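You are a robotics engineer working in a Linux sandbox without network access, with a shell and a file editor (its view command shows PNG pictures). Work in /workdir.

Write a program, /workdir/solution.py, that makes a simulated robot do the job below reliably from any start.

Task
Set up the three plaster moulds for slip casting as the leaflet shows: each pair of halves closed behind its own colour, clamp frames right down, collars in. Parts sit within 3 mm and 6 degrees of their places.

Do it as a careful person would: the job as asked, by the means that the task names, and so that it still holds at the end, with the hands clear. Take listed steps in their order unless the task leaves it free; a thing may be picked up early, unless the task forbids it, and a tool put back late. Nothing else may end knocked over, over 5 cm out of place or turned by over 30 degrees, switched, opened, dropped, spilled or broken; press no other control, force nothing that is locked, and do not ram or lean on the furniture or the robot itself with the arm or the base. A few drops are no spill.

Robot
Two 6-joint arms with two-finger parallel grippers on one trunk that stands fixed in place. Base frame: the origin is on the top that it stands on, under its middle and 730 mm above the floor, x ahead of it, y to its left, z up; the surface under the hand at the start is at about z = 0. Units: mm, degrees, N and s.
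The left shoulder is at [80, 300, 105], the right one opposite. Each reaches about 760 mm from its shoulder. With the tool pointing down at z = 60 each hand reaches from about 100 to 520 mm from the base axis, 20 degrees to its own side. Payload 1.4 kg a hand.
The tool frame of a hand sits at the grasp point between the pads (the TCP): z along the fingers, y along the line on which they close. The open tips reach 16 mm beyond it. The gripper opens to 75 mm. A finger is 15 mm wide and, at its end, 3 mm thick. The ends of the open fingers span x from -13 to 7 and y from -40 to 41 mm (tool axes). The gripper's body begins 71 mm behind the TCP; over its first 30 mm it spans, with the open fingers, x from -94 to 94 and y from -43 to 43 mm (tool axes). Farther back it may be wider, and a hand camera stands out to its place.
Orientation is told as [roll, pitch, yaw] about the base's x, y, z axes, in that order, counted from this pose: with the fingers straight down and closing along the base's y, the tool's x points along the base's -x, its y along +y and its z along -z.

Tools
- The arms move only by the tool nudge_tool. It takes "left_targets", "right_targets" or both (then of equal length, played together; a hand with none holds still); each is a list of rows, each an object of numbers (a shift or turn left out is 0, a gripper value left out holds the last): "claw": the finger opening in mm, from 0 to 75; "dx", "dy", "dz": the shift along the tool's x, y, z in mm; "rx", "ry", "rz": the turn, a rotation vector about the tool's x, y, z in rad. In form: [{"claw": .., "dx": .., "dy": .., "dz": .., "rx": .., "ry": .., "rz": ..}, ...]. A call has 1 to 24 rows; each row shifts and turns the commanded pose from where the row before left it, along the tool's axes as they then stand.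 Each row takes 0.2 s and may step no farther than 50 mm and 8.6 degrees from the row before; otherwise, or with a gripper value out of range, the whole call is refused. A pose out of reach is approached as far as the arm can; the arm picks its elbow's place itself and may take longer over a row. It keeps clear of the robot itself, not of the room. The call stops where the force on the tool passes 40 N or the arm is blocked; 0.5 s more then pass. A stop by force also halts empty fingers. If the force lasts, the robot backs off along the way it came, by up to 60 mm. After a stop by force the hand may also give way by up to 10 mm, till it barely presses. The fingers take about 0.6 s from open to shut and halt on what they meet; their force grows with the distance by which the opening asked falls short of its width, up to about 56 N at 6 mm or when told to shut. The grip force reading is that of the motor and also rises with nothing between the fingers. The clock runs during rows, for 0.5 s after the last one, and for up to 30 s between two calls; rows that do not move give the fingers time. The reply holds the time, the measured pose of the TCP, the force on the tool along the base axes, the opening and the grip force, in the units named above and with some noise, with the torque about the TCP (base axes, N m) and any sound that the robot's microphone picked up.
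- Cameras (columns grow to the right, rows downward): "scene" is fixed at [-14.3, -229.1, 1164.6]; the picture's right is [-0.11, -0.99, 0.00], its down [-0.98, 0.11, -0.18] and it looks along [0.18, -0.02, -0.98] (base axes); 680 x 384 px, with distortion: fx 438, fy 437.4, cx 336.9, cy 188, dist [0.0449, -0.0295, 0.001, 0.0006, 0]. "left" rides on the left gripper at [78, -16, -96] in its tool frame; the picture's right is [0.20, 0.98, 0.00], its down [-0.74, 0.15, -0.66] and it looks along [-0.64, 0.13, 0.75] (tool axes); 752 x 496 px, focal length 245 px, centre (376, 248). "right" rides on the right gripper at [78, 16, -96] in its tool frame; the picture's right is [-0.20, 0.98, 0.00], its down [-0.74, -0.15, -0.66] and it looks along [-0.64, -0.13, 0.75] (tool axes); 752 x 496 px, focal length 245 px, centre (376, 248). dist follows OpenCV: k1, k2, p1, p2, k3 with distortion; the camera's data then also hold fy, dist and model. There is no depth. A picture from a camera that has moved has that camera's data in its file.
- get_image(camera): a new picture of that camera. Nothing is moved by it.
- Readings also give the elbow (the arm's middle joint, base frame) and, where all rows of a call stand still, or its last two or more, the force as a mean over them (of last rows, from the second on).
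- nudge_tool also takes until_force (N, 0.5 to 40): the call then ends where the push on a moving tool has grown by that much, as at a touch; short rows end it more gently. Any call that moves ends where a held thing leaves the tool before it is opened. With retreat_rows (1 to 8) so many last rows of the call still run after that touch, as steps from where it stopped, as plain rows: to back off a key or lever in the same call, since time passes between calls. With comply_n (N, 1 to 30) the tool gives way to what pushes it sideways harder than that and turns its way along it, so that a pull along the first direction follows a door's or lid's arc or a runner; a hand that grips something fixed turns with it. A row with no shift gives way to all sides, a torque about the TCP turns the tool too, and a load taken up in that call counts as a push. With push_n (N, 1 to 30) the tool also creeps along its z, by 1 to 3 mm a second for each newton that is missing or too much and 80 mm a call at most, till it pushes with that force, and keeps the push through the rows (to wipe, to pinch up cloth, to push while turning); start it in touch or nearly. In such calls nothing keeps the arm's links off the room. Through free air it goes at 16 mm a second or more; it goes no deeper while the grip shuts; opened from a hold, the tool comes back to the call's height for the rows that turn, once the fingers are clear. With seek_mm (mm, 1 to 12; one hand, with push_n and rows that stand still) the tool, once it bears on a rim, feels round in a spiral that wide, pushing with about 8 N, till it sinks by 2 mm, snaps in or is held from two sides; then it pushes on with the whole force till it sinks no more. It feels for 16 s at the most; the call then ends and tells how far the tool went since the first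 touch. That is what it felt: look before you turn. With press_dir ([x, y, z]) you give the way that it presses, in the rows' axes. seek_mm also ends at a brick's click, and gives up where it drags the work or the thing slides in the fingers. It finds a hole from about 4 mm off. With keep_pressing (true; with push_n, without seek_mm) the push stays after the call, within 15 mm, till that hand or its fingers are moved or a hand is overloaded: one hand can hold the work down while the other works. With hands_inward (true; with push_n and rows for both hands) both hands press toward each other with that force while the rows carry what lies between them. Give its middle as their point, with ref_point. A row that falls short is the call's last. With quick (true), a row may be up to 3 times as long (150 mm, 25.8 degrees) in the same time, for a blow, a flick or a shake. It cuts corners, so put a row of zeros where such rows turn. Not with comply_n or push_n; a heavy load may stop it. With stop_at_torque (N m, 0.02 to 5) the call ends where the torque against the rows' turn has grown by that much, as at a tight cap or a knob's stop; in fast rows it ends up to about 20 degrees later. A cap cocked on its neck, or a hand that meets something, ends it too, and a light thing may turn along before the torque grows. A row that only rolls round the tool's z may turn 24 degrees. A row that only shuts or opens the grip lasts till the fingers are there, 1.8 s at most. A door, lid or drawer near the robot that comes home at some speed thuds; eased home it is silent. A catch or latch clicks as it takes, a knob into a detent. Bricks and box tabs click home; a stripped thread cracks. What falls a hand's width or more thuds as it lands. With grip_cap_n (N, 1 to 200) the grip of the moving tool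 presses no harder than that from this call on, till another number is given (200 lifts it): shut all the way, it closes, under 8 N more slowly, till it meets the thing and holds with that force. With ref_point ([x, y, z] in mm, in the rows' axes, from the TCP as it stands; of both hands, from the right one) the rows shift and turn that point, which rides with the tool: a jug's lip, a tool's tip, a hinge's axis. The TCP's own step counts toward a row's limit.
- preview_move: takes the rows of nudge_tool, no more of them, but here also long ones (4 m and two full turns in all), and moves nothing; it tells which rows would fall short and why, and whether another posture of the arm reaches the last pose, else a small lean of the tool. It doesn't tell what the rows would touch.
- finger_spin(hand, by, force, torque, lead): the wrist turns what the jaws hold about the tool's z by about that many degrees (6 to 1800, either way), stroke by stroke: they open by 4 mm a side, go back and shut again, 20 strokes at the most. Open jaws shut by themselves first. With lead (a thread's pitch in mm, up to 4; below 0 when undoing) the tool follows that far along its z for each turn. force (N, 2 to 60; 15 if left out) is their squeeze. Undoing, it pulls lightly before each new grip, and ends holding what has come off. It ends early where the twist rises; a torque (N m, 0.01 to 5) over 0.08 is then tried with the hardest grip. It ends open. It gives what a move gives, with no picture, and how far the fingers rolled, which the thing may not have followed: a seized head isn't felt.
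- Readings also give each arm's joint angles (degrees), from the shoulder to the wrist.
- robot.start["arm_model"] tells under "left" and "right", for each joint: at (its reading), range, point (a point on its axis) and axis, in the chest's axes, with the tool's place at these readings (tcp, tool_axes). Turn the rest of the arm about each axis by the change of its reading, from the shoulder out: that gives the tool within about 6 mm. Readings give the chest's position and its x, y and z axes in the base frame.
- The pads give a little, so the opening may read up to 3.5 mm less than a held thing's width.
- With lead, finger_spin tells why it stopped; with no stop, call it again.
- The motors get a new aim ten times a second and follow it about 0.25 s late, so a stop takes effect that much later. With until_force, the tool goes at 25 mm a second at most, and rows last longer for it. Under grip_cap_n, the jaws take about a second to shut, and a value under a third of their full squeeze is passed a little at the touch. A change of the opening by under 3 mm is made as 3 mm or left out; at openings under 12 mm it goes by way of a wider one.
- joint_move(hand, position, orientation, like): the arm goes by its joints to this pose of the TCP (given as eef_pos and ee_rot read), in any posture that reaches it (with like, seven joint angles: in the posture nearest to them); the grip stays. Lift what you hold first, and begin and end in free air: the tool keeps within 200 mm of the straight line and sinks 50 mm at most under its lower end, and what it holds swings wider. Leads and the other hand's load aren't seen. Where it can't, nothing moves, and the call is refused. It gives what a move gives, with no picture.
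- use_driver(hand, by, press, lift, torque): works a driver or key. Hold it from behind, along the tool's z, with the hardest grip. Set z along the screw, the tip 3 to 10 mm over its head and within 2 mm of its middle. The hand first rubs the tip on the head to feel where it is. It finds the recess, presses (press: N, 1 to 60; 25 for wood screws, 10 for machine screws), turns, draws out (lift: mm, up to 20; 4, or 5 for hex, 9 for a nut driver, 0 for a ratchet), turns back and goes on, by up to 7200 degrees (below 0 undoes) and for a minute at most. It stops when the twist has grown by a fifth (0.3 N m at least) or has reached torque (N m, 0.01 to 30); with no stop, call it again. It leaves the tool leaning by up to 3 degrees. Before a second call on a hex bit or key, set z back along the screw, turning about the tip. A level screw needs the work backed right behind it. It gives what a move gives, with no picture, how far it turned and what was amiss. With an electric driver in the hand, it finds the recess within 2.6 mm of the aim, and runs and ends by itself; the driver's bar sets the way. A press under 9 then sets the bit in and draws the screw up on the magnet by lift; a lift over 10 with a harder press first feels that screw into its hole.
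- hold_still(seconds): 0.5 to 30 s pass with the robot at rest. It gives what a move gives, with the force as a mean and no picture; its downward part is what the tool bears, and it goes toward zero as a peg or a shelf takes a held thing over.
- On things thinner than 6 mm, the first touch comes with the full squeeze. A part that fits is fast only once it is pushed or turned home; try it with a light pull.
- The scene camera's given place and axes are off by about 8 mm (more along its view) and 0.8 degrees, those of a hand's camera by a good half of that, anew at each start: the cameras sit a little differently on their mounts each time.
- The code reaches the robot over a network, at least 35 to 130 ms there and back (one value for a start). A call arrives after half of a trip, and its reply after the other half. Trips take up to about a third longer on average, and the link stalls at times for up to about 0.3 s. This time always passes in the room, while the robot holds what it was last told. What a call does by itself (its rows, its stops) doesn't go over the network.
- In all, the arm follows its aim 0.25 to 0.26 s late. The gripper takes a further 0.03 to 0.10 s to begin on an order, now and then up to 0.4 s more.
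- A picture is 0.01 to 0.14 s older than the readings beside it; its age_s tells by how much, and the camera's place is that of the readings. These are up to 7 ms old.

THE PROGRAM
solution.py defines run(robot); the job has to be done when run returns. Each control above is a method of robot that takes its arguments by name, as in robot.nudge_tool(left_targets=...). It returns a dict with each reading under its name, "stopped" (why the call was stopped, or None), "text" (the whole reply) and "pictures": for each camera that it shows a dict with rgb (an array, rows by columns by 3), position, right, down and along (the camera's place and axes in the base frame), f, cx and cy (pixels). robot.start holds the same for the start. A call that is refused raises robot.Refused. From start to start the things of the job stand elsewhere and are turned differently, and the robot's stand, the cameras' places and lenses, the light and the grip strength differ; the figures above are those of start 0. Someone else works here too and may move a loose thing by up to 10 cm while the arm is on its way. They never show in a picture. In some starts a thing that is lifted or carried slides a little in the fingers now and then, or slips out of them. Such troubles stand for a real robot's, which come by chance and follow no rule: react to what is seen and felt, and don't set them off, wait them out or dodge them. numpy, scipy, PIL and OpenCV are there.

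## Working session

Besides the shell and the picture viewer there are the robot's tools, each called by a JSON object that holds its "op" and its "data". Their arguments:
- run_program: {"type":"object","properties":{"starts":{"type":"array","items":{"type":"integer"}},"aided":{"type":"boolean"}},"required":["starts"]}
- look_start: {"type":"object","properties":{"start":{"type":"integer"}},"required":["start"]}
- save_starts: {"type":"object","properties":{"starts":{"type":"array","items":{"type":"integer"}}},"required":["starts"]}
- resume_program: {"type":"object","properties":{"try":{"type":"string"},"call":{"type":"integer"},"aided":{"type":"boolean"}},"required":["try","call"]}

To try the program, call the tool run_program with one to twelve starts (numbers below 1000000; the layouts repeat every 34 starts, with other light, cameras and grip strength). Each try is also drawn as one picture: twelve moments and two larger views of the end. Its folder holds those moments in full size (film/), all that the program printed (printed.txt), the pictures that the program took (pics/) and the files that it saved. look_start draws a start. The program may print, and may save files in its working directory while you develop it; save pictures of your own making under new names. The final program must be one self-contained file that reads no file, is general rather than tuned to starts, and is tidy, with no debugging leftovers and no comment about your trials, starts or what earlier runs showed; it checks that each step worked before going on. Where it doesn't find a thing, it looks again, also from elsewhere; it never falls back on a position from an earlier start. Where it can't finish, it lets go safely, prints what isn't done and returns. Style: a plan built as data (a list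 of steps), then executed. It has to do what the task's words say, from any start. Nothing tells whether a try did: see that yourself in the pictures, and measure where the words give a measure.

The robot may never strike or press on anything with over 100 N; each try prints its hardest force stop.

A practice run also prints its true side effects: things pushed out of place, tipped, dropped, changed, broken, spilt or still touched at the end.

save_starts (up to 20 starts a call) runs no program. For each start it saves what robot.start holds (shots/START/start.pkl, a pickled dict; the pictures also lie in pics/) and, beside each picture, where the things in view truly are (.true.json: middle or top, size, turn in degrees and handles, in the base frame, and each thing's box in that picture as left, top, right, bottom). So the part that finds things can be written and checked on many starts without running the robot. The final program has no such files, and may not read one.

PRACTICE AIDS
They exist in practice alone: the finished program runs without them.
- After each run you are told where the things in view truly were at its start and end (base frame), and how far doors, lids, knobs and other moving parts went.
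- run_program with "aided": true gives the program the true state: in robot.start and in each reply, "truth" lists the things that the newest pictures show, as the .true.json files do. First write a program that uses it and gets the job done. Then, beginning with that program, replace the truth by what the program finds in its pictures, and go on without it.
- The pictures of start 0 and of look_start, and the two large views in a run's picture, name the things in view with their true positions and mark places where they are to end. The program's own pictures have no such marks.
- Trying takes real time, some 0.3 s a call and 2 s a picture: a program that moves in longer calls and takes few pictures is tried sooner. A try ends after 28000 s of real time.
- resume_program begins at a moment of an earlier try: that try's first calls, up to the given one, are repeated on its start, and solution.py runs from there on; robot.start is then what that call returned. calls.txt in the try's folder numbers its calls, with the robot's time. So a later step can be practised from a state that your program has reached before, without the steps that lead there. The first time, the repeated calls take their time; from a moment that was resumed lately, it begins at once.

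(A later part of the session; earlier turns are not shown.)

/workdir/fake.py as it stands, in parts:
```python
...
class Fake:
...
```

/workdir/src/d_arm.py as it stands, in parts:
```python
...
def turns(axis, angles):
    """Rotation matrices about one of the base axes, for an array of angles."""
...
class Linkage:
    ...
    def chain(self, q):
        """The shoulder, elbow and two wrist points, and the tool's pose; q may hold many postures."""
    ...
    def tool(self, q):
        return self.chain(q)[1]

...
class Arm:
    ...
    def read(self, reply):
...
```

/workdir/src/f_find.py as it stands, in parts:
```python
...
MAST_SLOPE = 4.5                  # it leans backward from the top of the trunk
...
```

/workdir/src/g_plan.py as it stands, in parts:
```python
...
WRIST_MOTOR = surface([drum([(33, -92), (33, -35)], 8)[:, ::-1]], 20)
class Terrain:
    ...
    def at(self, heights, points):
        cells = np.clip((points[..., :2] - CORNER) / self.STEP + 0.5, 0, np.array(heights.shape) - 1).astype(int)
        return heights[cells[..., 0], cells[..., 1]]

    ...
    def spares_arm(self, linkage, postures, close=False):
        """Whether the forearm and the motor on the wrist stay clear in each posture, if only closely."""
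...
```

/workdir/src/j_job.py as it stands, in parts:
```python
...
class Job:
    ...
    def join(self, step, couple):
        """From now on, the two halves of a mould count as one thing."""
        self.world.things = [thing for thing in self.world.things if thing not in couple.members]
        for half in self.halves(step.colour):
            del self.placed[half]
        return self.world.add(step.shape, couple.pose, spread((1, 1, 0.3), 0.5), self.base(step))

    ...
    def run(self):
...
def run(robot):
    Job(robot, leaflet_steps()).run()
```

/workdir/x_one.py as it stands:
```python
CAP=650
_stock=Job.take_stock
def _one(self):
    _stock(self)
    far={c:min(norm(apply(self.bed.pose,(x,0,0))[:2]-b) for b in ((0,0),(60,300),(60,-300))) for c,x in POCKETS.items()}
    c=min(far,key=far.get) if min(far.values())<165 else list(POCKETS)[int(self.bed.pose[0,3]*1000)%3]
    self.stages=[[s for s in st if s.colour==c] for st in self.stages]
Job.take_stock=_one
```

```bash
cd /workdir && cat > /tmp/tt.py <<'EOF'
import pickle,glob,numpy as np,os
ab={'casting bed':'B','mould foot':'F','short mould half':'s','tall mould half':'t','medium mould half':'m','clamp frame':'R','pouring collar':'C'}
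out=[]
for d in sorted(glob.glob('runs/0*')):
    if not os.path.exists(d+'/log.pkl') or int(d[5:8])<20: continue
    L=pickle.load(open(d+'/log.pkl','rb'))
    T=L.get('truth')
    if not T: continue
    keys=sorted(T)
    best=None
    for n in keys[-6:]:
        t=[x for x in T[n] if x['name'] in ab]
        if any(x['name']=='casting bed' for x in t) and (best is None or len(t)>=len(best)): best=t
    if best is None: continue
    best.sort(key=lambda x:x['name']!='casting bed')
    b=best[0]
    if sum(x['name']=='pouring collar' and x['centre'][2]>80 for x in best)<2: continue
    print(d[5:].replace('start',''),'|'.join('%s %d %d %d %d'%(ab[x['name']],*x['centre'],x.get('yaw',0)) for x in best))
EOF
python /tmp/tt.py > /tmp/ends_dev.txt; wc -l /tmp/ends_dev.txt; python t_txt3.py /tmp/ends_dev.txt; grep -n "play\|give" src/j_job.py src/h_*.py src/g_*.py | head -40
```

```text
54 /tmp/ends_dev.txt
020_150 lean [-1.2  3.1 -0.1] downhill [0.9 0.4]
    rF(0.6,0.1)=0.6 rs(1.4,1.1)=1.8 rs(2.2,0.8)=2.4 rR(1.3,0.7)=1.5 rC(2.5,-0.4)=2.5
    bF(-0.1,-0.2)=0.2 bt(0.8,0.3)=0.9 bt(1.1,-0.3)=1.1 bR(0.3,0.1)=0.3 bC(1.1,1.0)=1.5
    gF(0.1,-0.3)=0.3 gm(-0.5,-1.0)=1.1 gm(-0.3,-0.6)=0.7 gR(-0.7,-1.0)=1.2 gC(0.3,-1.1)=1.2
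020_164 lean [-0.2  3.1  0. ] downhill [1.  0.1]
    rF(1.6,0.5)=1.6 rs(2.7,-0.6)=2.8 rs(1.5,0.3)=1.5 rR(2.6,-0.0)=2.6 rC(2.7,-0.9)=2.8
    bF(1.6,0.5)=1.7 bt(1.9,0.3)=1.9 bt(1.9,0.4)=1.9 bR(2.1,1.0)=2.4 bC(2.1,1.2)=2.4
    gF(0.5,1.2)=1.3 gm(1.1,1.0)=1.5 gm(1.3,0.2)=1.3 gR(1.9,0.8)=2.1 gC(1.8,1.0)=2.1
021_170 lean [-0.5  2.9  0. ] downhill [1.  0.2]
    rF(1.1,0.0)=1.1 rs(3.2,-0.4)=3.2 rs(2.1,-0.0)=2.1 rR(2.1,0.2)=2.1 rC(2.3,-0.8)=2.4
    bF(0.9,-0.8)=1.2 bt(1.4,-0.9)=1.7 bt(2.2,-0.4)=2.3 bR(1.7,-0.7)=1.8 bC(3.7,-0.3)=3.7
    gF(0.6,-0.6)=0.9 gm(1.2,-0.3)=1.3 gm(1.4,-0.7)=1.6 gR(2.0,-0.4)=2.0 gC(2.0,-0.4)=2.1
022_227 lean [-5.6 -0.9 -0. ] downhill [-0.2  1. ]
    rF(0.2,0.3)=0.3 rs(0.7,0.5)=0.9 rs(-0.4,0.2)=0.5 rR(0.1,0.5)=0.5 rC(1.2,-0.2)=1.2
    bF(-0.6,0.6)=0.9 bt(-1.1,1.4)=1.8 bt(-0.2,0.6)=0.6 bR(-0.6,0.4)=0.7 bC(-0.6,0.5)=0.8
    gF(0.6,1.2)=1.4 gm(1.1,0.7)=1.3 gm(0.1,1.7)=1.7 gR(0.6,1.3)=1.4 gC(0.6,1.4)=1.5
023_238 lean [-0.7  2.4 -0.1] downhill [1.  0.3]
    rF(1.0,0.7)=1.2 rs(0.2,0.6)=0.7 rs(0.2,1.1)=1.1 rR(-0.6,0.2)=0.6 rC(-0.4,0.1)=0.4
    bF(-0.1,-0.1)=0.1 bt(0.5,0.1)=0.6 bt(0.7,-0.4)=0.8 bR(1.2,-0.2)=1.2 bC(0.4,-0.4)=0.6
    gF(0.9,-1.4)=1.7 gm(0.8,-1.4)=1.6 gm(0.8,-0.8)=1.2 gR(0.7,-1.7)=1.9 gC(-0.9,0.9)=1.3
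023_252 lean [-1.6  3.1 -0.1] downhill [0.9 0.5]
    rF(0.6,-0.1)=0.6 rs(0.4,0.5)=0.7 rs(1.2,0.3)=1.3 rR(0.4,-0.9)=1.0 rC(1.1,0.9)=1.4
    bF(1.0,-1.1)=1.5 bt(-0.0,-1.3)=1.3 bt(1.1,-0.7)=1.3 bR(0.4,-1.5)=1.5 bC(1.2,-0.7)=1.4
    gF(0.2,-1.3)=1.3 gm(0.5,-1.2)=1.3 gm(0.8,-1.8)=1.9 gR(1.3,-1.2)=1.7 gC(1.2,-1.6)=2.0
024_238 lean [-0.7  2.8 -0.2] downhill [1.  0.2]
    rF(0.9,0.6)=1.1 rs(1.1,-0.2)=1.1 rs(0.8,1.2)=1.5 rR(0.0,0.3)=0.3 rC(0.1,0.2)=0.2
    bF(-0.2,-0.0)=0.2 bt(1.1,0.3)=1.2 bt(1.3,-0.2)=1.3 bR(1.7,0.1)=1.7 bC(0.7,-0.2)=0.7
    gF(0.8,-1.3)=1.5 gm(0.5,-1.2)=1.3 gm(0.4,-0.8)=0.9 gR(0.1,-0.6)=0.6 gC(-0.8,-0.9)=1.2
027_272 lean [-1.   2.8 -0.1] downhill [0.9 0.3]
    rF(0.1,-0.5)=0.5 rs(0.1,-0.5)=0.5 rs(0.0,-0.0)=0.0 rR(0.0,0.1)=0.1 rC(-0.8,-1.2)=1.4
    bF(-0.1,-1.1)=1.1 bt(0.3,-0.7)=0.7 bt(0.3,-1.2)=1.2 bR(0.6,-0.6)=0.8 bC(-0.3,-0.9)=0.9
    gF(0.7,-0.5)=0.9 gm(0.3,-0.7)=0.8 gm(1.3,0.0)=1.3 gR(-0.1,-0.1)=0.2 gC(-0.0,-0.3)=0.3
src/j_job.py:11:    PATIENCE = 12                     # troubles without getting any further, before it gives up
src/j_job.py:69:        shift[:2] *= -min(0.5, 0.5 / off) if engaged else max(0, 1 - step.give / off)
src/j_job.py:145:        plays = {thing: step.play for step, thing in self.placed.items()}
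src/j_job.py:148:            play = min(1.5, plays.get(thing, np.inf) / 3)
src/j_job.py:149:            self.world.loosen(thing, spread((play, play, 0.8), (0.5, 0.5, 1.3 * play)))
src/j_job.py:253:        aside, play = np.clip(-in_axes(goal()) @ hands.error(goal()), -step.play, step.play), min(1, step.play * 0.7)
src/j_job.py:254:        plain = hands.release(goal() @ stepped(np.eye(4), LEVEL * aside), spread((play, play, 1.2), (1, 1, 1.5)), base)
src/j_job.py:261:            self.world.put(thing, seated, spread((0.8 * play, 0.8 * play, 0.3), (0.3, 0.3, 1.2)), base)
src/h_steps.py:13:    give: float = 0.0         # how far it may be set off from that part, toward its place on the bed
src/h_steps.py:16:    play: float = np.inf      # how far it can lie to the side in there
src/h_steps.py:37:        [Step("foot", c, FOOT_SHAPE, FLOOR, depth=6, play=1, tries=(0, 0, 0.6, -0.6, 0)) for c in POCKETS],
src/h_steps.py:42:              depth=SHOULDER, play=0.75, tries=(0, -1.3, 1.3)) for c in POCKETS],
src/h_steps.py:44:              depth=SPIGOT, play=1, tries=(0, -1.3, 1.3, 0, -2.3)) for c in POCKETS],
```

```bash
cd /workdir && cat src/h_steps.py | sed -n 1,60p; cat runs/02[0-7]*/log.txt 2>/dev/null | grep "== TROUBLE" | sed 's/^.*== TROUBLE//' | sed 's/red\|green\|blue/X/; s/left\|right/S/g' | cut -c1-70 | sort | uniq -c | sort -rn; ls -d runs/02[0-7]* | wc -l; grep -l "no free way" runs/02*/log.txt; grep -c "TROUBLE" runs/020_start164/log.txt;  grep "TROUBLE" runs/020_start164/log.txt
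```

```text
# ---------------------------------------------------------------- the plan

@dataclass(frozen=True)
class Step:
    """One part to be put in its place on the bed; without a part, a last look at a mould."""
    stage: str
    colour: str
    shape: Shape = None
    height: float = 0.0       # of its place over the bed's underside
    fits: str = ""            # the earlier stage that it is lined up with
    give: float = 0.0         # how far it may be set off from that part, toward its place on the bed
    turned: bool = False
    depth: float = 0.0        # how far it sinks into or over what takes it
    play: float = np.inf      # how far it can lie to the side in there
    tries: tuple = ()         # how much farther from the camera each try at that is aimed, as distance shows least
    slide: float = 0.0        # how far it is slid along the bed
    gap: float = 0.0          # and how much of that way is left for when the pair is closed

    @property
    def place(self):
        return pose((POCKETS[self.colour], 0, self.height), turns(2, math.pi * self.turned))

    @property
    def pairs(self):
        return self.shape in PAIR_SHAPES.values()

    def __str__(self):
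        return f"{self.stage} of the {self.colour} mould"


def leaflet_steps():
    """The leaflet's steps in their order; within each, the three moulds may be served in any order."""
    base = FLOOR + FOOT
    return [
        [Step("foot", c, FOOT_SHAPE, FLOOR, depth=6, play=1, tries=(0, 0, 0.6, -0.6, 0)) for c in POCKETS],
        [Step("left half", c, HALF_SHAPES[c], base, "foot", 0.7, slide=8, gap=0.9) for c in POCKETS],
        [Step("right half", c, HALF_SHAPES[c], base, "left half", turned=True, slide=9, gap=2.4) for c in POCKETS],
        [Step("closed pair", c, PAIR_SHAPES[c], base, "foot", 1.0) for c in POCKETS],
        [Step("frame", c, FRAME_SHAPE, base + HEIGHTS[c] - SHOULDER, "closed pair", 0.3,
              depth=SHOULDER, play=0.75, tries=(0, -1.3, 1.3)) for c in POCKETS],
        [Step("collar", c, COLLAR_SHAPE, base + HEIGHTS[c] - SPIGOT, "closed pair", 0.5,
              depth=SPIGOT, play=1, tries=(0, -1.3, 1.3, 0, -2.3)) for c in POCKETS],
        [Step("check", c) for c in POCKETS],
    ]


def ending(router, step, goal, mould):
    """The ways to hold the part as it goes into its place; mould holds the parts already there."""
    terrain = Terrain(router.sight, [*router.thing.members, *mould])
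    ways = (-step.gap, 0, 0), (-step.gap - step.slide, 0, step.depth)
    costs = np.maximum(*(router.costs(goal @ pose(way), terrain) for way in ways))
    top = step.shape.outline[:, 2].max()
    for g, grip in enumerate(router.grips):
        lean = angle(grip.pose[:3, 2], -Z)
        costs[:, :, g] += np.inf if lean > 41 * DEG or grip.cost >= FETCH else (lean / (25 * DEG)) ** 2
        if step.turned:
            beside, above = overhang(grip, step.shape, top - SHOULDER + 1), overhang(grip, step.shape, top)
            costs[:, :, g] += np.inf if beside > 4.5 else 1.5 * max(0, beside + 1.5) + (above > -1)
     41  there is no way to do the S half of the X mould
     26  the S arm was stopped: out of reach
     15  the X half is not where it was
     14  the foot lies the other way up
     12  a frame is nowhere to be seen
      9  the frame is not where it was
      6  the foot slipped out
      6  the X half slipped out
      5  the foot of the X mould does not go in
      5  the foot is not where it was
      4  the fingers don't get down beside the X half
      4  the collar is not where it was
      3  there is no free way
      3  the S arm was stopped: stopped in row 7 (S hand): the held thing S th
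      2  the collar slipped out
      1  what the fingers hold does not look like the frame
      1  what the fingers hold does not look like the X half
      1  the goal is out of reach
      1  the frame of the X mould does not go in
      1  the fingers can't be brought over the foot
      1  the collar lies the other way up
      1  the X pair does not come down in its place
      1  the X half was not gripped well
      1  the S arm was stopped: stopped in row 6 (S hand): the held thing S th
      1  the S arm was stopped: stopped in row 11 (S hand): the held thing S t
63
runs/020_start154/log.txt
runs/021_start188/log.txt
runs/023_start256/log.txt
1
== TROUBLE the red pair does not come down in its place
```

```bash
cd /workdir && sed -n 1548,1612p solution.py && sed -n 1795,1850p solution.py
```

```text
            patch = heights[low[0]:high[0], low[1]:high[1]]
            np.maximum(patch, np.where(top >= bottom, top, 0), out=patch)
    return heights


# A motor stands out from the wrist, along the axis of its tilt.
WRIST_MOTOR = surface([drum([(33, -92), (33, -35)], 8)[:, ::-1]], 20)


class Terrain:
    """Height maps of what the hand has to keep clear of, each with a wider margin than the one before."""
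    STEP, MARGINS, COSTS = 2.0, (0, 2, 6, 12), (np.inf, 9.0, 3.0, 0.6, 0.0)

    def __init__(self, sight, without=(), resting_arm=None):
        def heights(solids):
            return raster(solids, self.STEP, np.zeros(EXTENT * int(CELL / self.STEP), np.float32))

        def placed(things):
            return [apply(thing.pose, corners) for thing in things for corners in thing.shape.corners]

        things = [thing for thing in sight.world.things if thing not in without and not thing.absent]
        floors = [thing for thing in things if thing.shape in (BOARD_SHAPE, BED_SHAPE)]
        self.floor = heights(placed(floors) + [base_solids(arm.linkage)[1] for arm in sight.world.arms])
        self.parts = heights(placed(set(things) - set(floors) - {sight.leaflet}))
        fixed = placed([sight.leaflet]) + TRUNK[:1] + [base_solids(arm.linkage)[0] for arm in sight.world.arms]
        if resting_arm:
            fixed += robot_solids(resting_arm.linkage, resting_arm.q)
            fixed.append(apply(sight.world.tool(resting_arm), box((-95, 95), (-65, 65), (-130, 16))))
        fixed = grown(heights(fixed), 4)
        cloth = cv2.resize(sight.cloth, self.floor.shape[::-1], interpolation=cv2.INTER_NEAREST)
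        plain = np.maximum.reduce([self.floor, self.parts, fixed, grown(cloth, -12)])
        self.without_mast = [grown(plain, margin // 2) + margin + 4 for margin in (12, 6)]
        self.maps, fixed = [], np.maximum(fixed, grown(heights(TRUNK), 4))
        for margin in self.MARGINS:
            solid = np.maximum(grown(np.maximum(self.parts, fixed), margin // 2), grown(cloth, min(6, 2 * margin - 12)))
            self.maps.append(np.maximum(grown(self.floor, 1) + 0.5 + margin / 8, solid + margin * (solid > 0)))
        self.wide = grown(self.maps[1], 18)

    def at(self, heights, points):
        cells = np.clip((points[..., :2] - CORNER) / self.STEP + 0.5, 0, np.array(heights.shape) - 1).astype(int)
        return heights[cells[..., 0], cells[..., 1]]

    def cost(self, tools, points):
        """For each pose of the tool, the cost of how near the points (tool axes) come to anything."""
        there = points @ tools[:, :3, :3].transpose(0, 2, 1) + tools[:, None, :3, 3]
        return np.take(self.COSTS, sum((there[..., 2] > self.at(heights, there)).all(1) for heights in self.maps))

    def spares_arm(self, linkage, postures, close=False):
        """Whether the forearm and the motor on the wrist stay clear in each posture, if only closely."""
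        points = linkage.chain(postures)[0]
        forearm = np.linspace(points[:, 1], points[:, 2], 7, axis=1)
        wrists = turns(2, postures[:, 0]) @ turns(1, postures[:, 1:4].sum(1))
        motor = points[:, 3:] + WRIST_MOTOR @ wrists.transpose(0, 2, 1)
        x, y, z = np.moveaxis(motor, -1, 0)
        clear = (z > self.at(self.without_mast[close], motor)) & (np.hypot(x + (z - 100) / MAST_SLOPE, y) > 28)
        return clear.all(1) & (forearm[..., 2] - 38 > self.at(self.wide, forearm)).all(1)


def grown(heights, cells):
    return cv2.dilate(heights, disc(cells)) if cells >= 0 else cv2.erode(heights, disc(-cells))


def upward(tools):
    """The way that comes nearest to straight up and still runs along the pads."""
    closing = tools[..., :3, 1]
        return None if place is None else replace(move, goal=place, final=False)

    def search(self, start, end):
        """The cheapest chain of grips and stops; a stop is checked for obstacles once a chain passes it."""
        while True:
            holds, rests = [start], []
            for _ in range(4 if len(self.stops) else 0):
                rests.append((holds[-1] + self.table).min(1) + self.detours + self.RELAY)
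                holds.append((rests[-1][:, None] + self.table).min(0))
            totals = np.array(holds) + end
            count, grip = np.unravel_index(totals.argmin(), totals.shape)
            chain = [int(grip)]
            for level in reversed(range(count)):
                stop = int((rests[level] + self.table[:, chain[0]]).argmin())
                chain = [int((holds[level] + self.table[stop]).argmin()), stop] + chain
            fresh = set(chain[1::2]) - set(self.checked)
            if not fresh or not np.isfinite(totals.min()):
                return chain, totals.min()
            for stop in fresh:
                self.checked[stop] = self.stop(stop)
                self.table[stop] = self.checked[stop].costs.min(1).ravel()


def aloft(linkage, q, height, inward=1.0):
    """A posture like q, but with the hand at least so high; it leans outward as far as that needs."""
    tool, swing = linkage.tool(q), turns(2, q[0])
    place = tool[:3, 3] + Z * max(0, height - tool[2, 3])
    out = (place - linkage.base) @ swing[:, 0]
    tries = [pose(place - swing[:, 0] * (out - min(out, max(170, out * inward)) + nearer),
                  rot(-swing[:, 1] * lean * DEG) @ tool[:3, :3])
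             for nearer in (0, 40, 80, 130) for lean in (0, 5, 10, 15, 20, 25, 30, 40, 55, 70)]
    postures = linkage.solve(np.array(tries))
    return postures[np.argmax(linkage.room(postures) > 3 * DEG)]


def transits(world, terrain, arm, goal, points, lowest=0):
    """Paths to the goal posture that are safe for the points (tool axes); the low and clear ones come first."""
    linkage, error = arm.linkage, inv(arm.linkage.tool(arm.link)) @ world.tool(arm)
    ways, tight = itertools.product((1.0, 0.6), (0, 70, 95, 120, 145, 170, 200, 230, 270)), []
    for inward, height in sorted(ways, key=lambda way: way[1] < lowest):
        path = [aloft(linkage, q, height, inward) for q in (arm.link, goal) if height] + [goal]
        if inward < 1:
            path = [aloft(linkage, arm.link, height), *path[:-1], aloft(linkage, goal, height), goal]
        knots = [arm.link, *path]
        postures = np.vstack([np.linspace(a, b, 2 + int(np.abs(b - a).max() / (3 * DEG)))
                              for a, b in zip(knots, knots[1:])])
        if all(linkage.room(q) > 0 for q in path) and terrain.spares_arm(linkage, postures, True).all():
            tools = linkage.tool(postures) @ error
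            apart = tools[:, None, :3, 3] - tools[[0, -1], :3, 3]
            ends, aside = (np.linalg.norm(apart[..., :axes], axis=2).min(1) for axes in (3, 2))
            tools[:, 2, 3] -= np.clip(ends / 4 - 2, -2, 12)
            costs = terrain.cost(tools, points)
            costs[(aside < 10) & np.isfinite(costs)] = 0      # straight over its ends, a path has no choice
            costs = np.where((ends < 25) & np.isinf(costs), 2 + (aside > 10) * 10, costs)
            if not costs.any():
                yield path
```

```bash
cd /workdir && export OMP_NUM_THREADS=1 OPENBLAS_NUM_THREADS=1 && sed -n 1850,1860p solution.py; wc -l fake.py; sed -n 1,200p fake.py
```

```text
                yield path
            elif np.isfinite(costs).all():
                tight.append((costs.max() + costs.mean(), path))
    yield from (path for _, path in sorted(tight, key=lambda option: option[0]))


def lookout(linkage, swing, out, height, lean, roll):
    """A posture high over the table; swing and roll count toward the arm's own side."""
    side = np.sign(linkage.base[1])
    turn = turns(2, side * swing * DEG)
    q = linkage.solve(pose(linkage.base + turn @ (out, 0, height), turn @ turns(1, -lean * DEG) @ TOOL_DOWN))
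108 fake.py
# crude offline robot for code-path tests: fake.py start [slip_prob] [move_prob]
import sys
exec(open('/workdir/common.py').read())
COL={'white':(225,222,212),'orange':(225,120,35),'dark':(54,49,45),'wood':(205,175,115),'brown':(140,108,88),'red':(200,45,45),'green':(45,160,70),'blue':(50,90,200)}
class Refused(Exception): pass
class Fake:
    Refused=Refused
    def __init__(s,st,slip=0,move=0):
        r=f'/workdir/runs/009_start{st}';s.start=survey_run(r)[0].start;s.rng=np.random.default_rng(1);s.slip,s.move=slip,move
        sc=pickle.load(open(f'/workdir/scenes/{st}.pkl','rb'))
        names={x.name:x for x in [*WANTED,BOARD_SHAPE,LEAFLET_SHAPE]}
        s.things=[[names[n],T.copy()] for n,T in sc['things']]
        s.L={h:Linkage(s.start['arm_model'][h],np.array(s.start['chest position'])) for h in HANDS}
        s.q={h:s.L[h].joints(s.start[f'{h}_joint angles']) for h in HANDS};s.cmd={h:s.L[h].tool(s.q[h]) for h in HANDS}
        s.mount={h:Arm(s,h).mount for h in HANDS};s.open={h:75. for h in HANDS};s.held={};s.clock=0
        s.nom={h:inv(s.cmd[h])@Picture(s.start['pictures'][h]).camera for h in HANDS}
        s.w=World([Arm(s,h) for h in HANDS])
    def true(s,h):
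        a=s.w.arms[HANDS.index(h)];return s.w.tool(a,s.q[h])
    def reply(s):
        r=dict(stopped=None,text='',clock=s.clock)
        for h in HANDS:
            T=s.L[h].tool(s.q[h]);a=np.zeros(7);a[JOINTS]=(s.q[h]*s.L[h].signs+ZERO)/DEG
            r.update({f'{h}_grip_width':s.open[h],f'{h}_contact_force':[0,0,0],f'{h}_finger_force':0,f'{h}_eef_pos':T[:3,3],f'{h}_joint angles':a,f'{h}_ee_rot':Rotation.from_matrix(T[:3,:3]@TOOL_DOWN).as_euler('xyz',degrees=True)})
        return r
    def nudge_tool(s,**k):
        for h in HANDS:
            rows=k.get(f'{h}_targets',[]);assert len(rows)<=24
            for row in rows:
                v=np.array([row.get(n,0) for n in('dx','dy','dz','rx','ry','rz')]);assert norm(v[:3])<=50 and norm(v[3:])<=8.6*DEG,v
                s.cmd[h]=s.cmd[h]@pose(v[:3],rot(v[3:]));q=s.L[h].solve(s.cmd[h]);assert s.L[h].room(q)>0,q/DEG
                b=np.array([.27,.97,.85,.58,.63,.52])*DEG*s.w.arms[HANDS.index(h)].burden(q);q0=s.q[h];s.q[h]=np.clip(s.q[h],q-b,q+b)
                T=s.true(h)
                if h in s.held:
                    t,G=s.held[h];bed=next(o[1] for o in s.things if o[0] is BED_SHAPE)
                    for st in sum(_all_steps(),[]):
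                        if st.shape is t[0] and norm(((bed@st.place)-T@G)[:2,3])<5:
                            while ((T@G)-bed@st.place)[2,3]<0: s.q[h][1]-=.02*DEG;T=s.true(h)
                    t[1]=T@G
                    if s.rng.random()<s.slip: s.drop(h,True);s.open[h]=0;print('FAKE slip');return dict(s.reply(),stopped='left')
                if 'claw' in row:
                    if row['claw']<5:
                        s.open[h]=0.;t=min(s.things,key=lambda t:norm(apply(t[1],t[0].centre)-T[:3,3]) if t[0].radius<100 else 1e9)
                        tw=[o for o in s.things if o[0] is t[0] and 'half' in t[0].name and norm(o[1][:3,3]-t[1][:3,3])<8]
                        if len(tw)==2 and abs(T[:3,1]@t[1][:3,0])>.9:
                            bed=next(o[1] for o in s.things if o[0] is BED_SHAPE);tw.sort(key=lambda o:-o[1][:3,0]@bed[:3,0]);t=tw[0];t[1][:3,3]=(t[1][:3,3]+tw[1][1][:3,3])/2
                            t[0]=PAIR_SHAPES[t[0].name.split()[0]];s.things=[o for o in s.things if o is not tw[1]]
                        if norm(apply(t[1],t[0].centre)-T[:3,3])<45:
                            G=inv(T)@t[1]
                            if t[0] is not COLLAR_SHAPE: ax=max([X,-X,Y,-Y],key=lambda a:G[1,:3]@a);c=apply(G,t[0].centre);G=pose(c)@pose(turn=aligning(G[:3,:3]@ax,Y))@pose(-c)@G
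                            G[1,3]-=apply(G,t[0].centre)[1];s.held[h]=t,G;s.open[h]=49.3 if 'pair' in t[0].name else np.ptp(apply(G,t[0].outline)[:,1])-2;t[1]=T@G
                    else:
                        s.open[h]=row['claw']
                        if h in s.held: s.drop(h)
        s.clock+=.5+.2*max(len(k.get(f'{h}_targets',[])) for h in HANDS)
        if s.rng.random()<s.move:
            t=s.things[s.rng.integers(len(s.things))]
            if t[0].radius<100 and t[1][2,3]<15 and not any(t is x[0] for x in s.held.values()):
                for _ in range(30):
                    T=stepped(t[1],np.r_[s.rng.uniform(-70,70,2),0,0,0,s.rng.uniform(-1,1)])
                    if on_board(s.things[0][1],T[:3,3])>40 and all(o is t or o[0] is BOARD_SHAPE or np.linalg.norm(apply(o[1],shape_points(o[0]))[:,:2]-T[:2,3],axis=1).min()>55 for o in s.things): T[2,3]=9+t[1][2,3]-apply(t[1],t[0].outline)[:,2].min();t[1]=T;print('FAKE moved',t[0].name);break
        return s.reply()
    def preview_move(s,**k): return dict(text='every row is in reach')
    def drop(s,h,slip=False):
        t,G=s.held.pop(h);sh,T=t;bed=next(o[1] for o in s.things if o[0] is BED_SHAPE)
        for st in sum(_all_steps(),[]):
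            if st.shape is sh and not slip:
                e=min((offset(bed@st.place,T@tw) for tw in sh.twins),key=lambda e:norm(e[3:]))
                if norm(e[:2])<5 and norm(e[3:])<.2: t[1]=stepped(bed@st.place,e*[1,1,0,0,0,1]);return
        up=max(sh.ups,key=lambda a:T[2,:3]@a);T=pose(T[:3,3],aligning(T[:3,:3]@up,Z)@T[:3,:3])
        while any(o is not t and o[0] is not BOARD_SHAPE and np.linalg.norm(apply(o[1],shape_points(o[0]))[:,:2]-apply(T,sh.centre)[:2],axis=1).min()<(42 if slip else 20) for o in s.things): T[:2,3]+=s.rng.normal(0,10,2)
        T[2,3]+=9*(on_board(s.things[0][1],T[:3,3])>0)-apply(T,sh.outline)[:,2].min();t[1]=T
    def get_image(s,camera):
        h=camera;C=s.true(h)@s.mount[h];back=inv(C);S=2;f=245*S;W,H=752*S,496*S
        im=np.full((H,W,3),(190,165,110),np.float32);zb=np.zeros((H,W),np.float32);light=unit((.3,.5,.8))
        def face(P,col,bias=1):
            P=apply(back,P);n=unit(np.cross(P[1]-P[0],P[2]-P[0]));d=n@P[0];Q=[]
            if abs(d)<1e-3: return
            for a,b in zip(P,np.roll(P,-1,0)):
                if a[2]>8: Q.append(a)
                if (a[2]>8)!=(b[2]>8): Q.append(a+(b-a)*(8-a[2])/(b[2]-a[2]))
            if len(Q)<3: return
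            Q=np.array(Q);px=f*Q[:,:2]/Q[:,2:]+(W/2-.5,H/2-.5);lo=np.clip(px.min(0),0,(W,H)).astype(int);hi=np.clip(px.max(0)+2,0,(W,H)).astype(int)
            if (hi<=lo).any(): return
            m=np.zeros((hi-lo)[::-1],np.uint8);cv2.fillConvexPoly(m,((px-lo)*8).round().astype(np.int32),1,shift=3)
            iz=((n[0]*(np.arange(lo[0],hi[0],dtype=np.float32)-W/2+.5)/f)[None]+(n[1]*(np.arange(lo[1],hi[1],dtype=np.float32)-H/2+.5)/f+n[2])[:,None])/d*bias
            z=zb[lo[1]:hi[1],lo[0]:hi[0]];m=(m>0)&(iz>z);z[m]=iz[m];im[lo[1]:hi[1],lo[0]:hi[0]][m]=col
        def solid(c,T,col):
            key=c.tobytes()
            if key not in _F:
                _F[key]=[]
                for pl in hull(c):
                    P=c[np.abs(c@pl[:3]+pl[3])<.05];u=unit(P[0]-P.mean(0));_F[key].append((P[np.argsort(np.arctan2((P-P.mean(0))@np.cross(pl[:3],u),(P-P.mean(0))@u))],pl))
            eye=apply(inv(T),C[:3,3])
            for P,pl in _F[key]:
                if eye@pl[:3]+pl[3]>0 and len(P)>2: face(apply(T,P),np.array(col)*(.72+.28*(T[:3,:3]@pl[:3])@light))
        for sh,T in s.things:
            for c in sh.corners: solid(c,T,COL[sh.colour])
            for col,P,n in sh.patches: face(apply(T,P),COL[col],1.002)
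            if sh is COLLAR_SHAPE: face(apply(T,drum([(16.8,26)],20)),(24,21,19),1.002)
        for c in gripper_solids(round(s.open[h]))[:-1]: solid(c,s.true(h),(30,30,30))
        im=cv2.resize(im,(752,496),interpolation=cv2.INTER_AREA);N=s.L[h].tool(s.q[h])@s.nom[h]
        s.last=im.clip(0,255).astype(np.uint8)
        return dict(pictures={h:dict(rgb=s.last,f=245,cx=376,cy=248,position=N[:3,3],right=N[:3,0],down=N[:3,1],along=N[:3,2])})
_F={};_all_steps=leaflet_steps
if os.environ.get('ONE'): exec(open('x_one.py').read())
if __name__=='__main__':
    a=sys.argv[1:]+[0,0];os.makedirs('/tmp/f'+a[0],exist_ok=True);os.chdir('/tmp/f'+a[0]);R=Fake(int(a[0]),float(a[1]),float(a[2]));run(R);print('clock',R.clock)
```

```bash
cd /workdir && export OMP_NUM_THREADS=1 OPENBLAS_NUM_THREADS=1 && cat x_one.py; ls scenes | tr '\n' ' '; cat > t_noway.py <<'EOF'
import sys,traceback
args=sys.argv[1:]
src=open('/workdir/fake.py').read().replace("if __name__=='__main__':","if 0:")
exec(src)
_tr=transits
def transits(world,terrain,arm,goal,points,lowest=0):
    n=0
    for p in _tr(world,terrain,arm,goal,points,lowest):
        n+=1; yield p
    if not n:
        L=arm.linkage; ps=np.array([arm.link,goal]); pts=L.chain(ps)[0]
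        wr=turns(2,ps[:,0])@turns(1,ps[:,1:4].sum(1)); motor=pts[:,3:]+WRIST_MOTOR@wr.transpose(0,2,1); x,y,z=np.moveaxis(motor,-1,0)
        print('NOWAY',arm.hand,[f.name for f in traceback.extract_stack()[-6:-2]],'ends ok',terrain.spares_arm(L,ps,True),'motor over',(z-terrain.at(terrain.without_mast[1],motor)).min(1).round(),'mast',np.hypot(x+(z-100)/MAST_SLOPE,y).min(1).round(),'tool',L.tool(ps)[:,:3,3].round(),flush=True)
os.makedirs('/tmp/f'+args[0],exist_ok=True);os.chdir('/tmp/f'+args[0]);R=Fake(int(args[0]),0,0);run(R);print(args[0],'clock',R.clock)
EOF
(ONE=1 timeout 500 python t_noway.py 125 > /tmp/nw125.txt 2>&1 &  ONE=1 timeout 500 python t_noway.py 134 > /tmp/nw134.txt 2>&1; wait); tail -n 20 /tmp/nw125.txt /tmp/nw134.txt
```

```text
CAP=650
_stock=Job.take_stock
def _one(self):
    _stock(self)
    far={c:min(norm(apply(self.bed.pose,(x,0,0))[:2]-b) for b in ((0,0),(60,300),(60,-300))) for c,x in POCKETS.items()}
    c=min(far,key=far.get) if min(far.values())<165 else list(POCKETS)[int(self.bed.pose[0,3]*1000)%3]
    self.stages=[[s for s in st if s.colour==c] for st in self.stages]
Job.take_stock=_one
102.pkl 104.pkl 105.pkl 108.pkl 110.pkl 112.pkl 116.pkl 119.pkl 121.pkl 123.pkl 129.pkl 132.pkl ==> /tmp/nw125.txt <==
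Traceback (most recent call last):
  File "/workdir/t_noway.py", line 14, in <module>
    os.makedirs('/tmp/f'+args[0],exist_ok=True);os.chdir('/tmp/f'+args[0]);R=Fake(int(args[0]),0,0);run(R);print(args[0],'clock',R.clock)
                                                                             ~~~~^^^^^^^^^^^^^^^^^^
  File "<string>", line 9, in __init__
  File "<string>", line 13, in survey_run
FileNotFoundError: [Errno 2] No such file or directory: '/workdir/runs/009_start125/log.pkl'

==> /tmp/nw134.txt <==
Traceback (most recent call last):
  File "/workdir/t_noway.py", line 14, in <module>
    os.makedirs('/tmp/f'+args[0],exist_ok=True);os.chdir('/tmp/f'+args[0]);R=Fake(int(args[0]),0,0);run(R);print(args[0],'clock',R.clock)
                                                                             ~~~~^^^^^^^^^^^^^^^^^^
  File "<string>", line 9, in __init__
  File "<string>", line 13, in survey_run
FileNotFoundError: [Errno 2] No such file or directory: '/workdir/runs/009_start134/log.pkl'
```

```bash
cd /workdir && export OMP_NUM_THREADS=1 OPENBLAS_NUM_THREADS=1 && ls runs | awk -F'start' '{ l=$2%34; if (l==32||l==28) print $0, l}'; python - <<'EOF'
import pickle
a=pickle.load(open('scenes/112.pkl','rb')); print(a.keys(), [t[0] for t in a['things']], len(a['things'][0]))
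L=pickle.load(open('runs/022_start227/log.pkl','rb')); s=L['scenes'][0]; print(s.keys(), [t[0] for t in s['things']], len(s['things'][0]), [type(x) for x in s['things'][0]])
EOF
sed -n 1,30p common.py
```

```text
006_start32 32
017_start130 28
018_start62 28
020_start164 28
023_start236 32
023_start266 28
027_start304 32
033_start334 28
033_start338 32
dict_keys(['things', 'H', 'errors']) ['board', 'leaflet', 'blue half', 'green half', 'red half', 'red half', 'green half', 'collar', 'frame', 'frame', 'collar', 'bed', 'collar', 'foot', 'blue half', 'foot', 'foot', 'frame'] 2
dict_keys(['n', 'things', 'H', 'errors']) ['board', 'leaflet', 'blue half', 'collar', 'green half', 'blue half', 'foot', 'foot', 'foot', 'green half', 'bed', 'collar', 'red half', 'red half', 'frame', 'collar', 'frame', 'frame'] 2 [<class 'str'>, <class 'numpy.ndarray'>]
exec(open('/workdir/dev.py').read())
def mk(name):
    if 'half' in name: return HALF_SHAPES[{'short':'red','mediu':'green','tall ':'blue'}[name[:5]]]
    return {'casting bed':BED_SHAPE,'mould foot':FOOT_SHAPE,'clamp frame':FRAME_SHAPE,'pouring collar':COLLAR_SHAPE,'mould parts board':BOARD_SHAPE}.get(name)
def tpose(t,s):
    c=s.centre.copy()
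    if 'half' in t['name']: c[0]=-12.5
    R=rot(Z*(t['yaw']+(180 if 'half' in t['name'] else 90 if 'board' in t['name'] else 0))*DEG)
    return pose(np.array(t['centre'])-R@c,R)
class Stub:
    def __init__(s,start): s.start=start
def survey_run(r):
    d=pickle.load(open(r+'/log.pkl','rb'));st=d['start'];st['pictures']={h:loadpic(f'{r}/pics/000_{h}.png') for h in HANDS}
    fs=sorted(glob.glob(r+'/pics/*t.png'))[2:]
    return Stub(st),list(zip(fs,d['log']))
BYNAME={x.name:x for x in [*WANTED,BOARD_SHAPE,LEAFLET_SHAPE,*PAIR_SHAPES.values()]}
class Replay:
    def __init__(s,run):
        s.r=r=glob.glob(f'/workdir/runs/{run}*')[0];s.d=d=pickle.load(open(r+'/log.pkl','rb'));st=d['start'];st['pictures']={h:loadpic(f'{r}/pics/000_{h}.png') for h in HANDS}
        s.arms=[Arm(Stub(st),h) for h in HANDS];s.V={v['n']:v for v in d['views']}
        s.fs=[f for f in sorted(glob.glob(r+'/pics/*t.png'),key=lambda f:int(os.path.basename(f).split('_')[0])) if not os.path.basename(f).startswith('000')]
    def scene(s,k):
        sc=s.d['scenes'][k];W=World(s.arms);W.errors={h:e.copy() for h,e in sc['errors'].items()};S=Sight(None,W);W.covariance*=0.02
        for n,T in sc['things']: W.add(BYNAME[n],T,spread(1,1))
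        S.board,S.leaflet=W.things[:2];S.cloth=s.d['scenes'][0]['H'];return W,S
    def view(s,n,opening=75):
        v=s.V[n];a=s.arms[HANDS.index(v['hand'])];a.q,a.lash,a.opening=v['q'],v['lash'],opening;w=View(a,loadpic(s.fs[n]));w.camera=v['camera'];w.n=n;return w
def desc(shape,T): return '%s(%d,%d,%d up%s)'%(shape.name,*apply(T,shape.centre),T[2,:3].round(2))
```

```bash
cd /workdir && export OMP_NUM_THREADS=1 OPENBLAS_NUM_THREADS=1 && python - <<'EOF'
import pickle
for st,r in ((125,'022_start227'),(134,'027_start304')):
    s=pickle.load(open(f'runs/{r}/log.pkl','rb'))['scenes'][0]; pickle.dump(s,open(f'scenes/{st}.pkl','wb')); print(len(s['things']))
EOF
sed -i "s#r=f'/workdir/runs/009_start{st}';#r=f'/workdir/runs/009_start{st if st not in (125,134) else 112}';#" fake.py
(timeout 560 python t_noway.py 125 > /tmp/nw125.txt 2>&1 &  timeout 560 python t_noway.py 134 > /tmp/nw134.txt 2>&1; wait); tail -n 30 /tmp/nw125.txt /tmp/nw134.txt
```

```text
18
18
==> /tmp/nw125.txt <==
NOWAY left ['advance', 'search', 'views_of', 'travel'] ends ok [ True  True] motor over [304. 304.] mast [138. 138.] tool [[ 101. -163.  185.]
 [  19. -164.  185.]]
All three moulds are set up.
125 clock 869.399999999999

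==> /tmp/nw134.txt <==
NOWAY right ['advance', 'search', 'views_of', 'travel'] ends ok [ True  True] motor over [304. 304.] mast [138. 138.] tool [[102. 163. 185.]
 [ 19. 164. 185.]]
Held up: a frame is nowhere to be seen.
NOWAY left ['advance', 'search', 'views_of', 'travel'] ends ok [ True  True] motor over [304. 304.] mast [138. 138.] tool [[  19. -164.  185.]
 [  96. -127.  168.]]
NOWAY left ['advance', 'search', 'views_of', 'travel'] ends ok [ True  True] motor over [304. 304.] mast [138. 138.] tool [[  19. -164.  185.]
 [  96. -127.  168.]]
Held up: a frame is nowhere to be seen.
NOWAY right ['advance', 'search', 'views_of', 'travel'] ends ok [ True  True] motor over [304. 293.] mast [114. 132.] tool [[  60. -130.  160.]
 [  19.  109.  168.]]
NOWAY right ['advance', 'search', 'views_of', 'travel'] ends ok [ True  True] motor over [304. 304.] mast [138. 138.] tool [[ 19. 163. 185.]
 [102. 164. 185.]]
Held up: a frame is nowhere to be seen.
NOWAY left ['advance', 'search', 'views_of', 'travel'] ends ok [ True  True] motor over [304. 304.] mast [138. 138.] tool [[  19. -164.  185.]
 [ 101. -164.  185.]]
NOWAY right ['advance', 'search', 'views_of', 'travel'] ends ok [ True  True] motor over [304. 304.] mast [138. 138.] tool [[ 19. 163. 185.]
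 [ 96. 127. 168.]]
Held up: a frame is nowhere to be seen.
NOWAY left ['advance', 'search', 'views_of', 'travel'] ends ok [ True  True] motor over [304. 304.] mast [138. 138.] tool [[ 101. -164.  185.]
 [  19. -164.  185.]]
NOWAY right ['advance', 'search', 'views_of', 'travel'] ends ok [ True  True] motor over [304. 304.] mast [138. 138.] tool [[102. 163. 185.]
 [ 19. 164. 185.]]
Held up: a frame is nowhere to be seen.
NOWAY left ['advance', 'search', 'views_of', 'travel'] ends ok [ True  True] motor over [304. 304.] mast [138. 138.] tool [[ 101. -164.  185.]
 [  19. -164.  185.]]
CRASH
134 clock 1751.7999999999956
```

```bash
cd /workdir && export OMP_NUM_THREADS=1 OPENBLAS_NUM_THREADS=1 && python - <<'EOF'
import pickle,numpy as np
s=pickle.load(open('scenes/134.pkl','rb'))
for n,T in s['things']: print(n,T[:3,3].round(),T[2,:3].round(2))
EOF
ls /tmp/f134; grep -n "==\|scene" /tmp/f134/log.txt | head -40 | cut -c1-400; tail -n 12 /tmp/f134/log.txt | cut -c1-200; grep -n "CRASH" -B8 -A6 dev.py | tail -40;  grep -l "nowhere" runs/02*/log.txt
```

```text
board [346.  -0.  -0.] [-0. -0.  1.]
leaflet [525.  -2.  -1.] [-0. -0.  1.]
blue half [349. 402.   9.] [0. 0. 1.]
red half [ 228. -432.    5.] [-0.15  0.1   0.98]
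green half [345. 306.  10.] [ 0. -0.  1.]
green half [ 400. -455.    0.] [-0. -0.  1.]
blue half [ 346. -239.    9.] [0. 0. 1.]
bed [268.  26.   8.] [-0.  0.  1.]
red half [345. 221.   9.] [-0.  0.  1.]
frame [ 246. -330.    9.] [-0.01 -0.    1.  ]
frame [ 446. -335.    9.] [-0.01 -0.    1.  ]
collar [445. 350.   9.] [-0.  0.  1.]
foot [ 215. -196.    9.] [0. 0. 1.]
foot [245. 235.   9.] [-0. -0.  1.]
foot [235. 384.   9.] [ 0. -0.  1.]
collar [440. 199.   9.] [0. 0. 1.]
collar [445. 275.   9.] [-0.  0.  1.]
frame [ 453. -240.   -1.] [ 0.   -0.07  1.  ]
log.pkl
log.txt
26:== SCENE missing ['frame']
27:== risk left [187. -40.  46.] [ 0.1 -0.1 -1. ] 0
28:== risk left [245. 235.  34.] [-0. -0. -1.] 0
29:== DO foot of the blue mould right True 0.00 [ 215. -195.   20.] 0 56
69:== RESULT foot of the blue mould [-1.1 -1.0 0.4 0.2 0.3 -0.4] []
70:== DO foot of the green mould left True 0.00 [245. 235.  21.] 0 56
133:== RESULT foot of the green mould [0.7 -1.0 1.0 -0.3 -0.5 -0.2] []
136:== risk left [189. -37.  47.] [ 0.1 -0.1 -1. ] 0
137:== DO foot of the red mould left True 0.30 [235. 384.  20.] 10 56
177:== RESULT foot of the red mould [0.5 1.3 0.2 0.1 0.2 0.0] []
180:== risk right [ 221. -423.   32.] [-0.   0.2 -1. ] 0
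181:== DO left half of the green mould left True 0.10 [345. 292.  38.] 0 56
227:== RESULT left half of the green mould [1.6 -0.7 0.2 0.2 0.3 -0.0] []
234:== SEEN foot of the green mould [2.8 -1.1 0.0 -0.1 0.1 -0.1] [0.97, 0.6]
235:== SEEN left half of the green mould [0.7 -0.5 0.6 -0.1 -0.2 0.0] [0.76, 0.81]
236:== DO left half of the blue mould right True 0.30 [ 345. -224.   44.] 10 56
284:== RESULT left half of the blue mould [-2.2 -0.4 0.1 0.2 -0.0 0.2] []
285:== DO left half of the red mould left True 0.00 [344. 235.  33.] 0 56
333:== RESULT left half of the red mould [-0.6 0.4 0.1 -0.3 -0.4 -0.0] []
334:== DO right half of the blue mould left True 2.10 [342. 389.  44.] 10 56
380:== RESULT right half of the blue mould [0.2 -0.5 0.3 -0.1 0.2 0.1] ['[-1.8 -0.5 -0.1 -0.2 0.0 0.1]']
381:== DO right half of the green mould right False 5.40 [ 385. -452.   29.] 10 56
421:== DO right half of the green mould left True 0.80 [369. -27.  38.] 10 56
473:== RESULT right half of the green mould [3.2 -1.4 0.4 -0.3 0.0 -0.1] ['[1.5 -0.7 0.0 -0.1 -0.1 0.1]']
480:== SEEN foot of the green mould [2.8 -1.1 0.1 -0.1 0.0 -0.1] [0.97]
481:== SEEN left half of the green mould [0.7 -0.8 -0.1 0.1 0.0 0.0] [0.76, 0.81]
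482:== SEEN right half of the green mould [2.7 -1.4 0.1 -0.0 0.1 -0.1] [0.89, 0.72]
483:== DO right half of the red mould right False 4.70 [ 221. -423.   30.] 0 56
523:== DO right half of the red mould right True 0.60 [ 228. -476.   23.] 0 56
569:== RESULT right half of the red mould [2.4 0.5 -0.1 0.1 -0.8 0.4] ['[-0.4 0.6 -0.3 -0.1 -0.1 0.1]']
572:== risk right [188. -41.  84.] [-0.  0. -1.] 0
573:== DO closed pair of the green mould left True 0.30 [351.  95.  67.] 10 50
601:== RESULT closed pair of the green mould [2.1 -1.0 0.2 -0.3 0.0 0.1] []
608:== SEEN foot of the green mould [2.8 -1.1 0.1 -0.1 0.1 -0.1] [0.99]
609:== SEEN closed pair of the green mould [0.9 -1.3 -0.5 -0.4 0.1 -0.3] [0.65, 0.48]
610:== DO closed pair of the blue mould left True 0.30 [269.  26.  73.] 10 50
666:== RESULT closed pair of the blue mould [-1.4 -1.5 -0.5 -0.8 -0.1 0.0] []
667:== DO closed pair of the red mould right True 0.30 [188. -40.  61.] 0 50
697:== RESULT closed pair of the red mould [0.5 1.0 -0.0 -0.0 0.0 0.3] []
706:== SEEN foot of the red mould [0.8 1.2 0.0 -0.2 0.1 -0.0] []
  File "/workdir/src/i_hands.py", line 106, in travel
    self.go([q for q in path for _ in range(2)], stride=32 if self.load else 45, **options)
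    ~~~~~~~^^^^^^^^^^^^^^^^^^^^^^^^^^^^^^^^^^^^^^^^^^^^^^^^^^^^^^^^^^^^^^^^^^^^^^^^^^^^^^^^
  File "/workdir/src/i_hands.py", line 84, in go
    stopped = drive({self.arm: path}, **options)
  File "/workdir/src/d_arm.py", line 238, in drive
    log_drive(paths, count, reply)  #DEV
    ~~~~~~~~~^^^^^^^^^^^^^^^^^^^^^
  File "<string>", line 10, in log_drive
RuntimeError: clock cap

== END cpu 384.74
runs/020_start154/log.txt
runs/021_start180/log.txt
```

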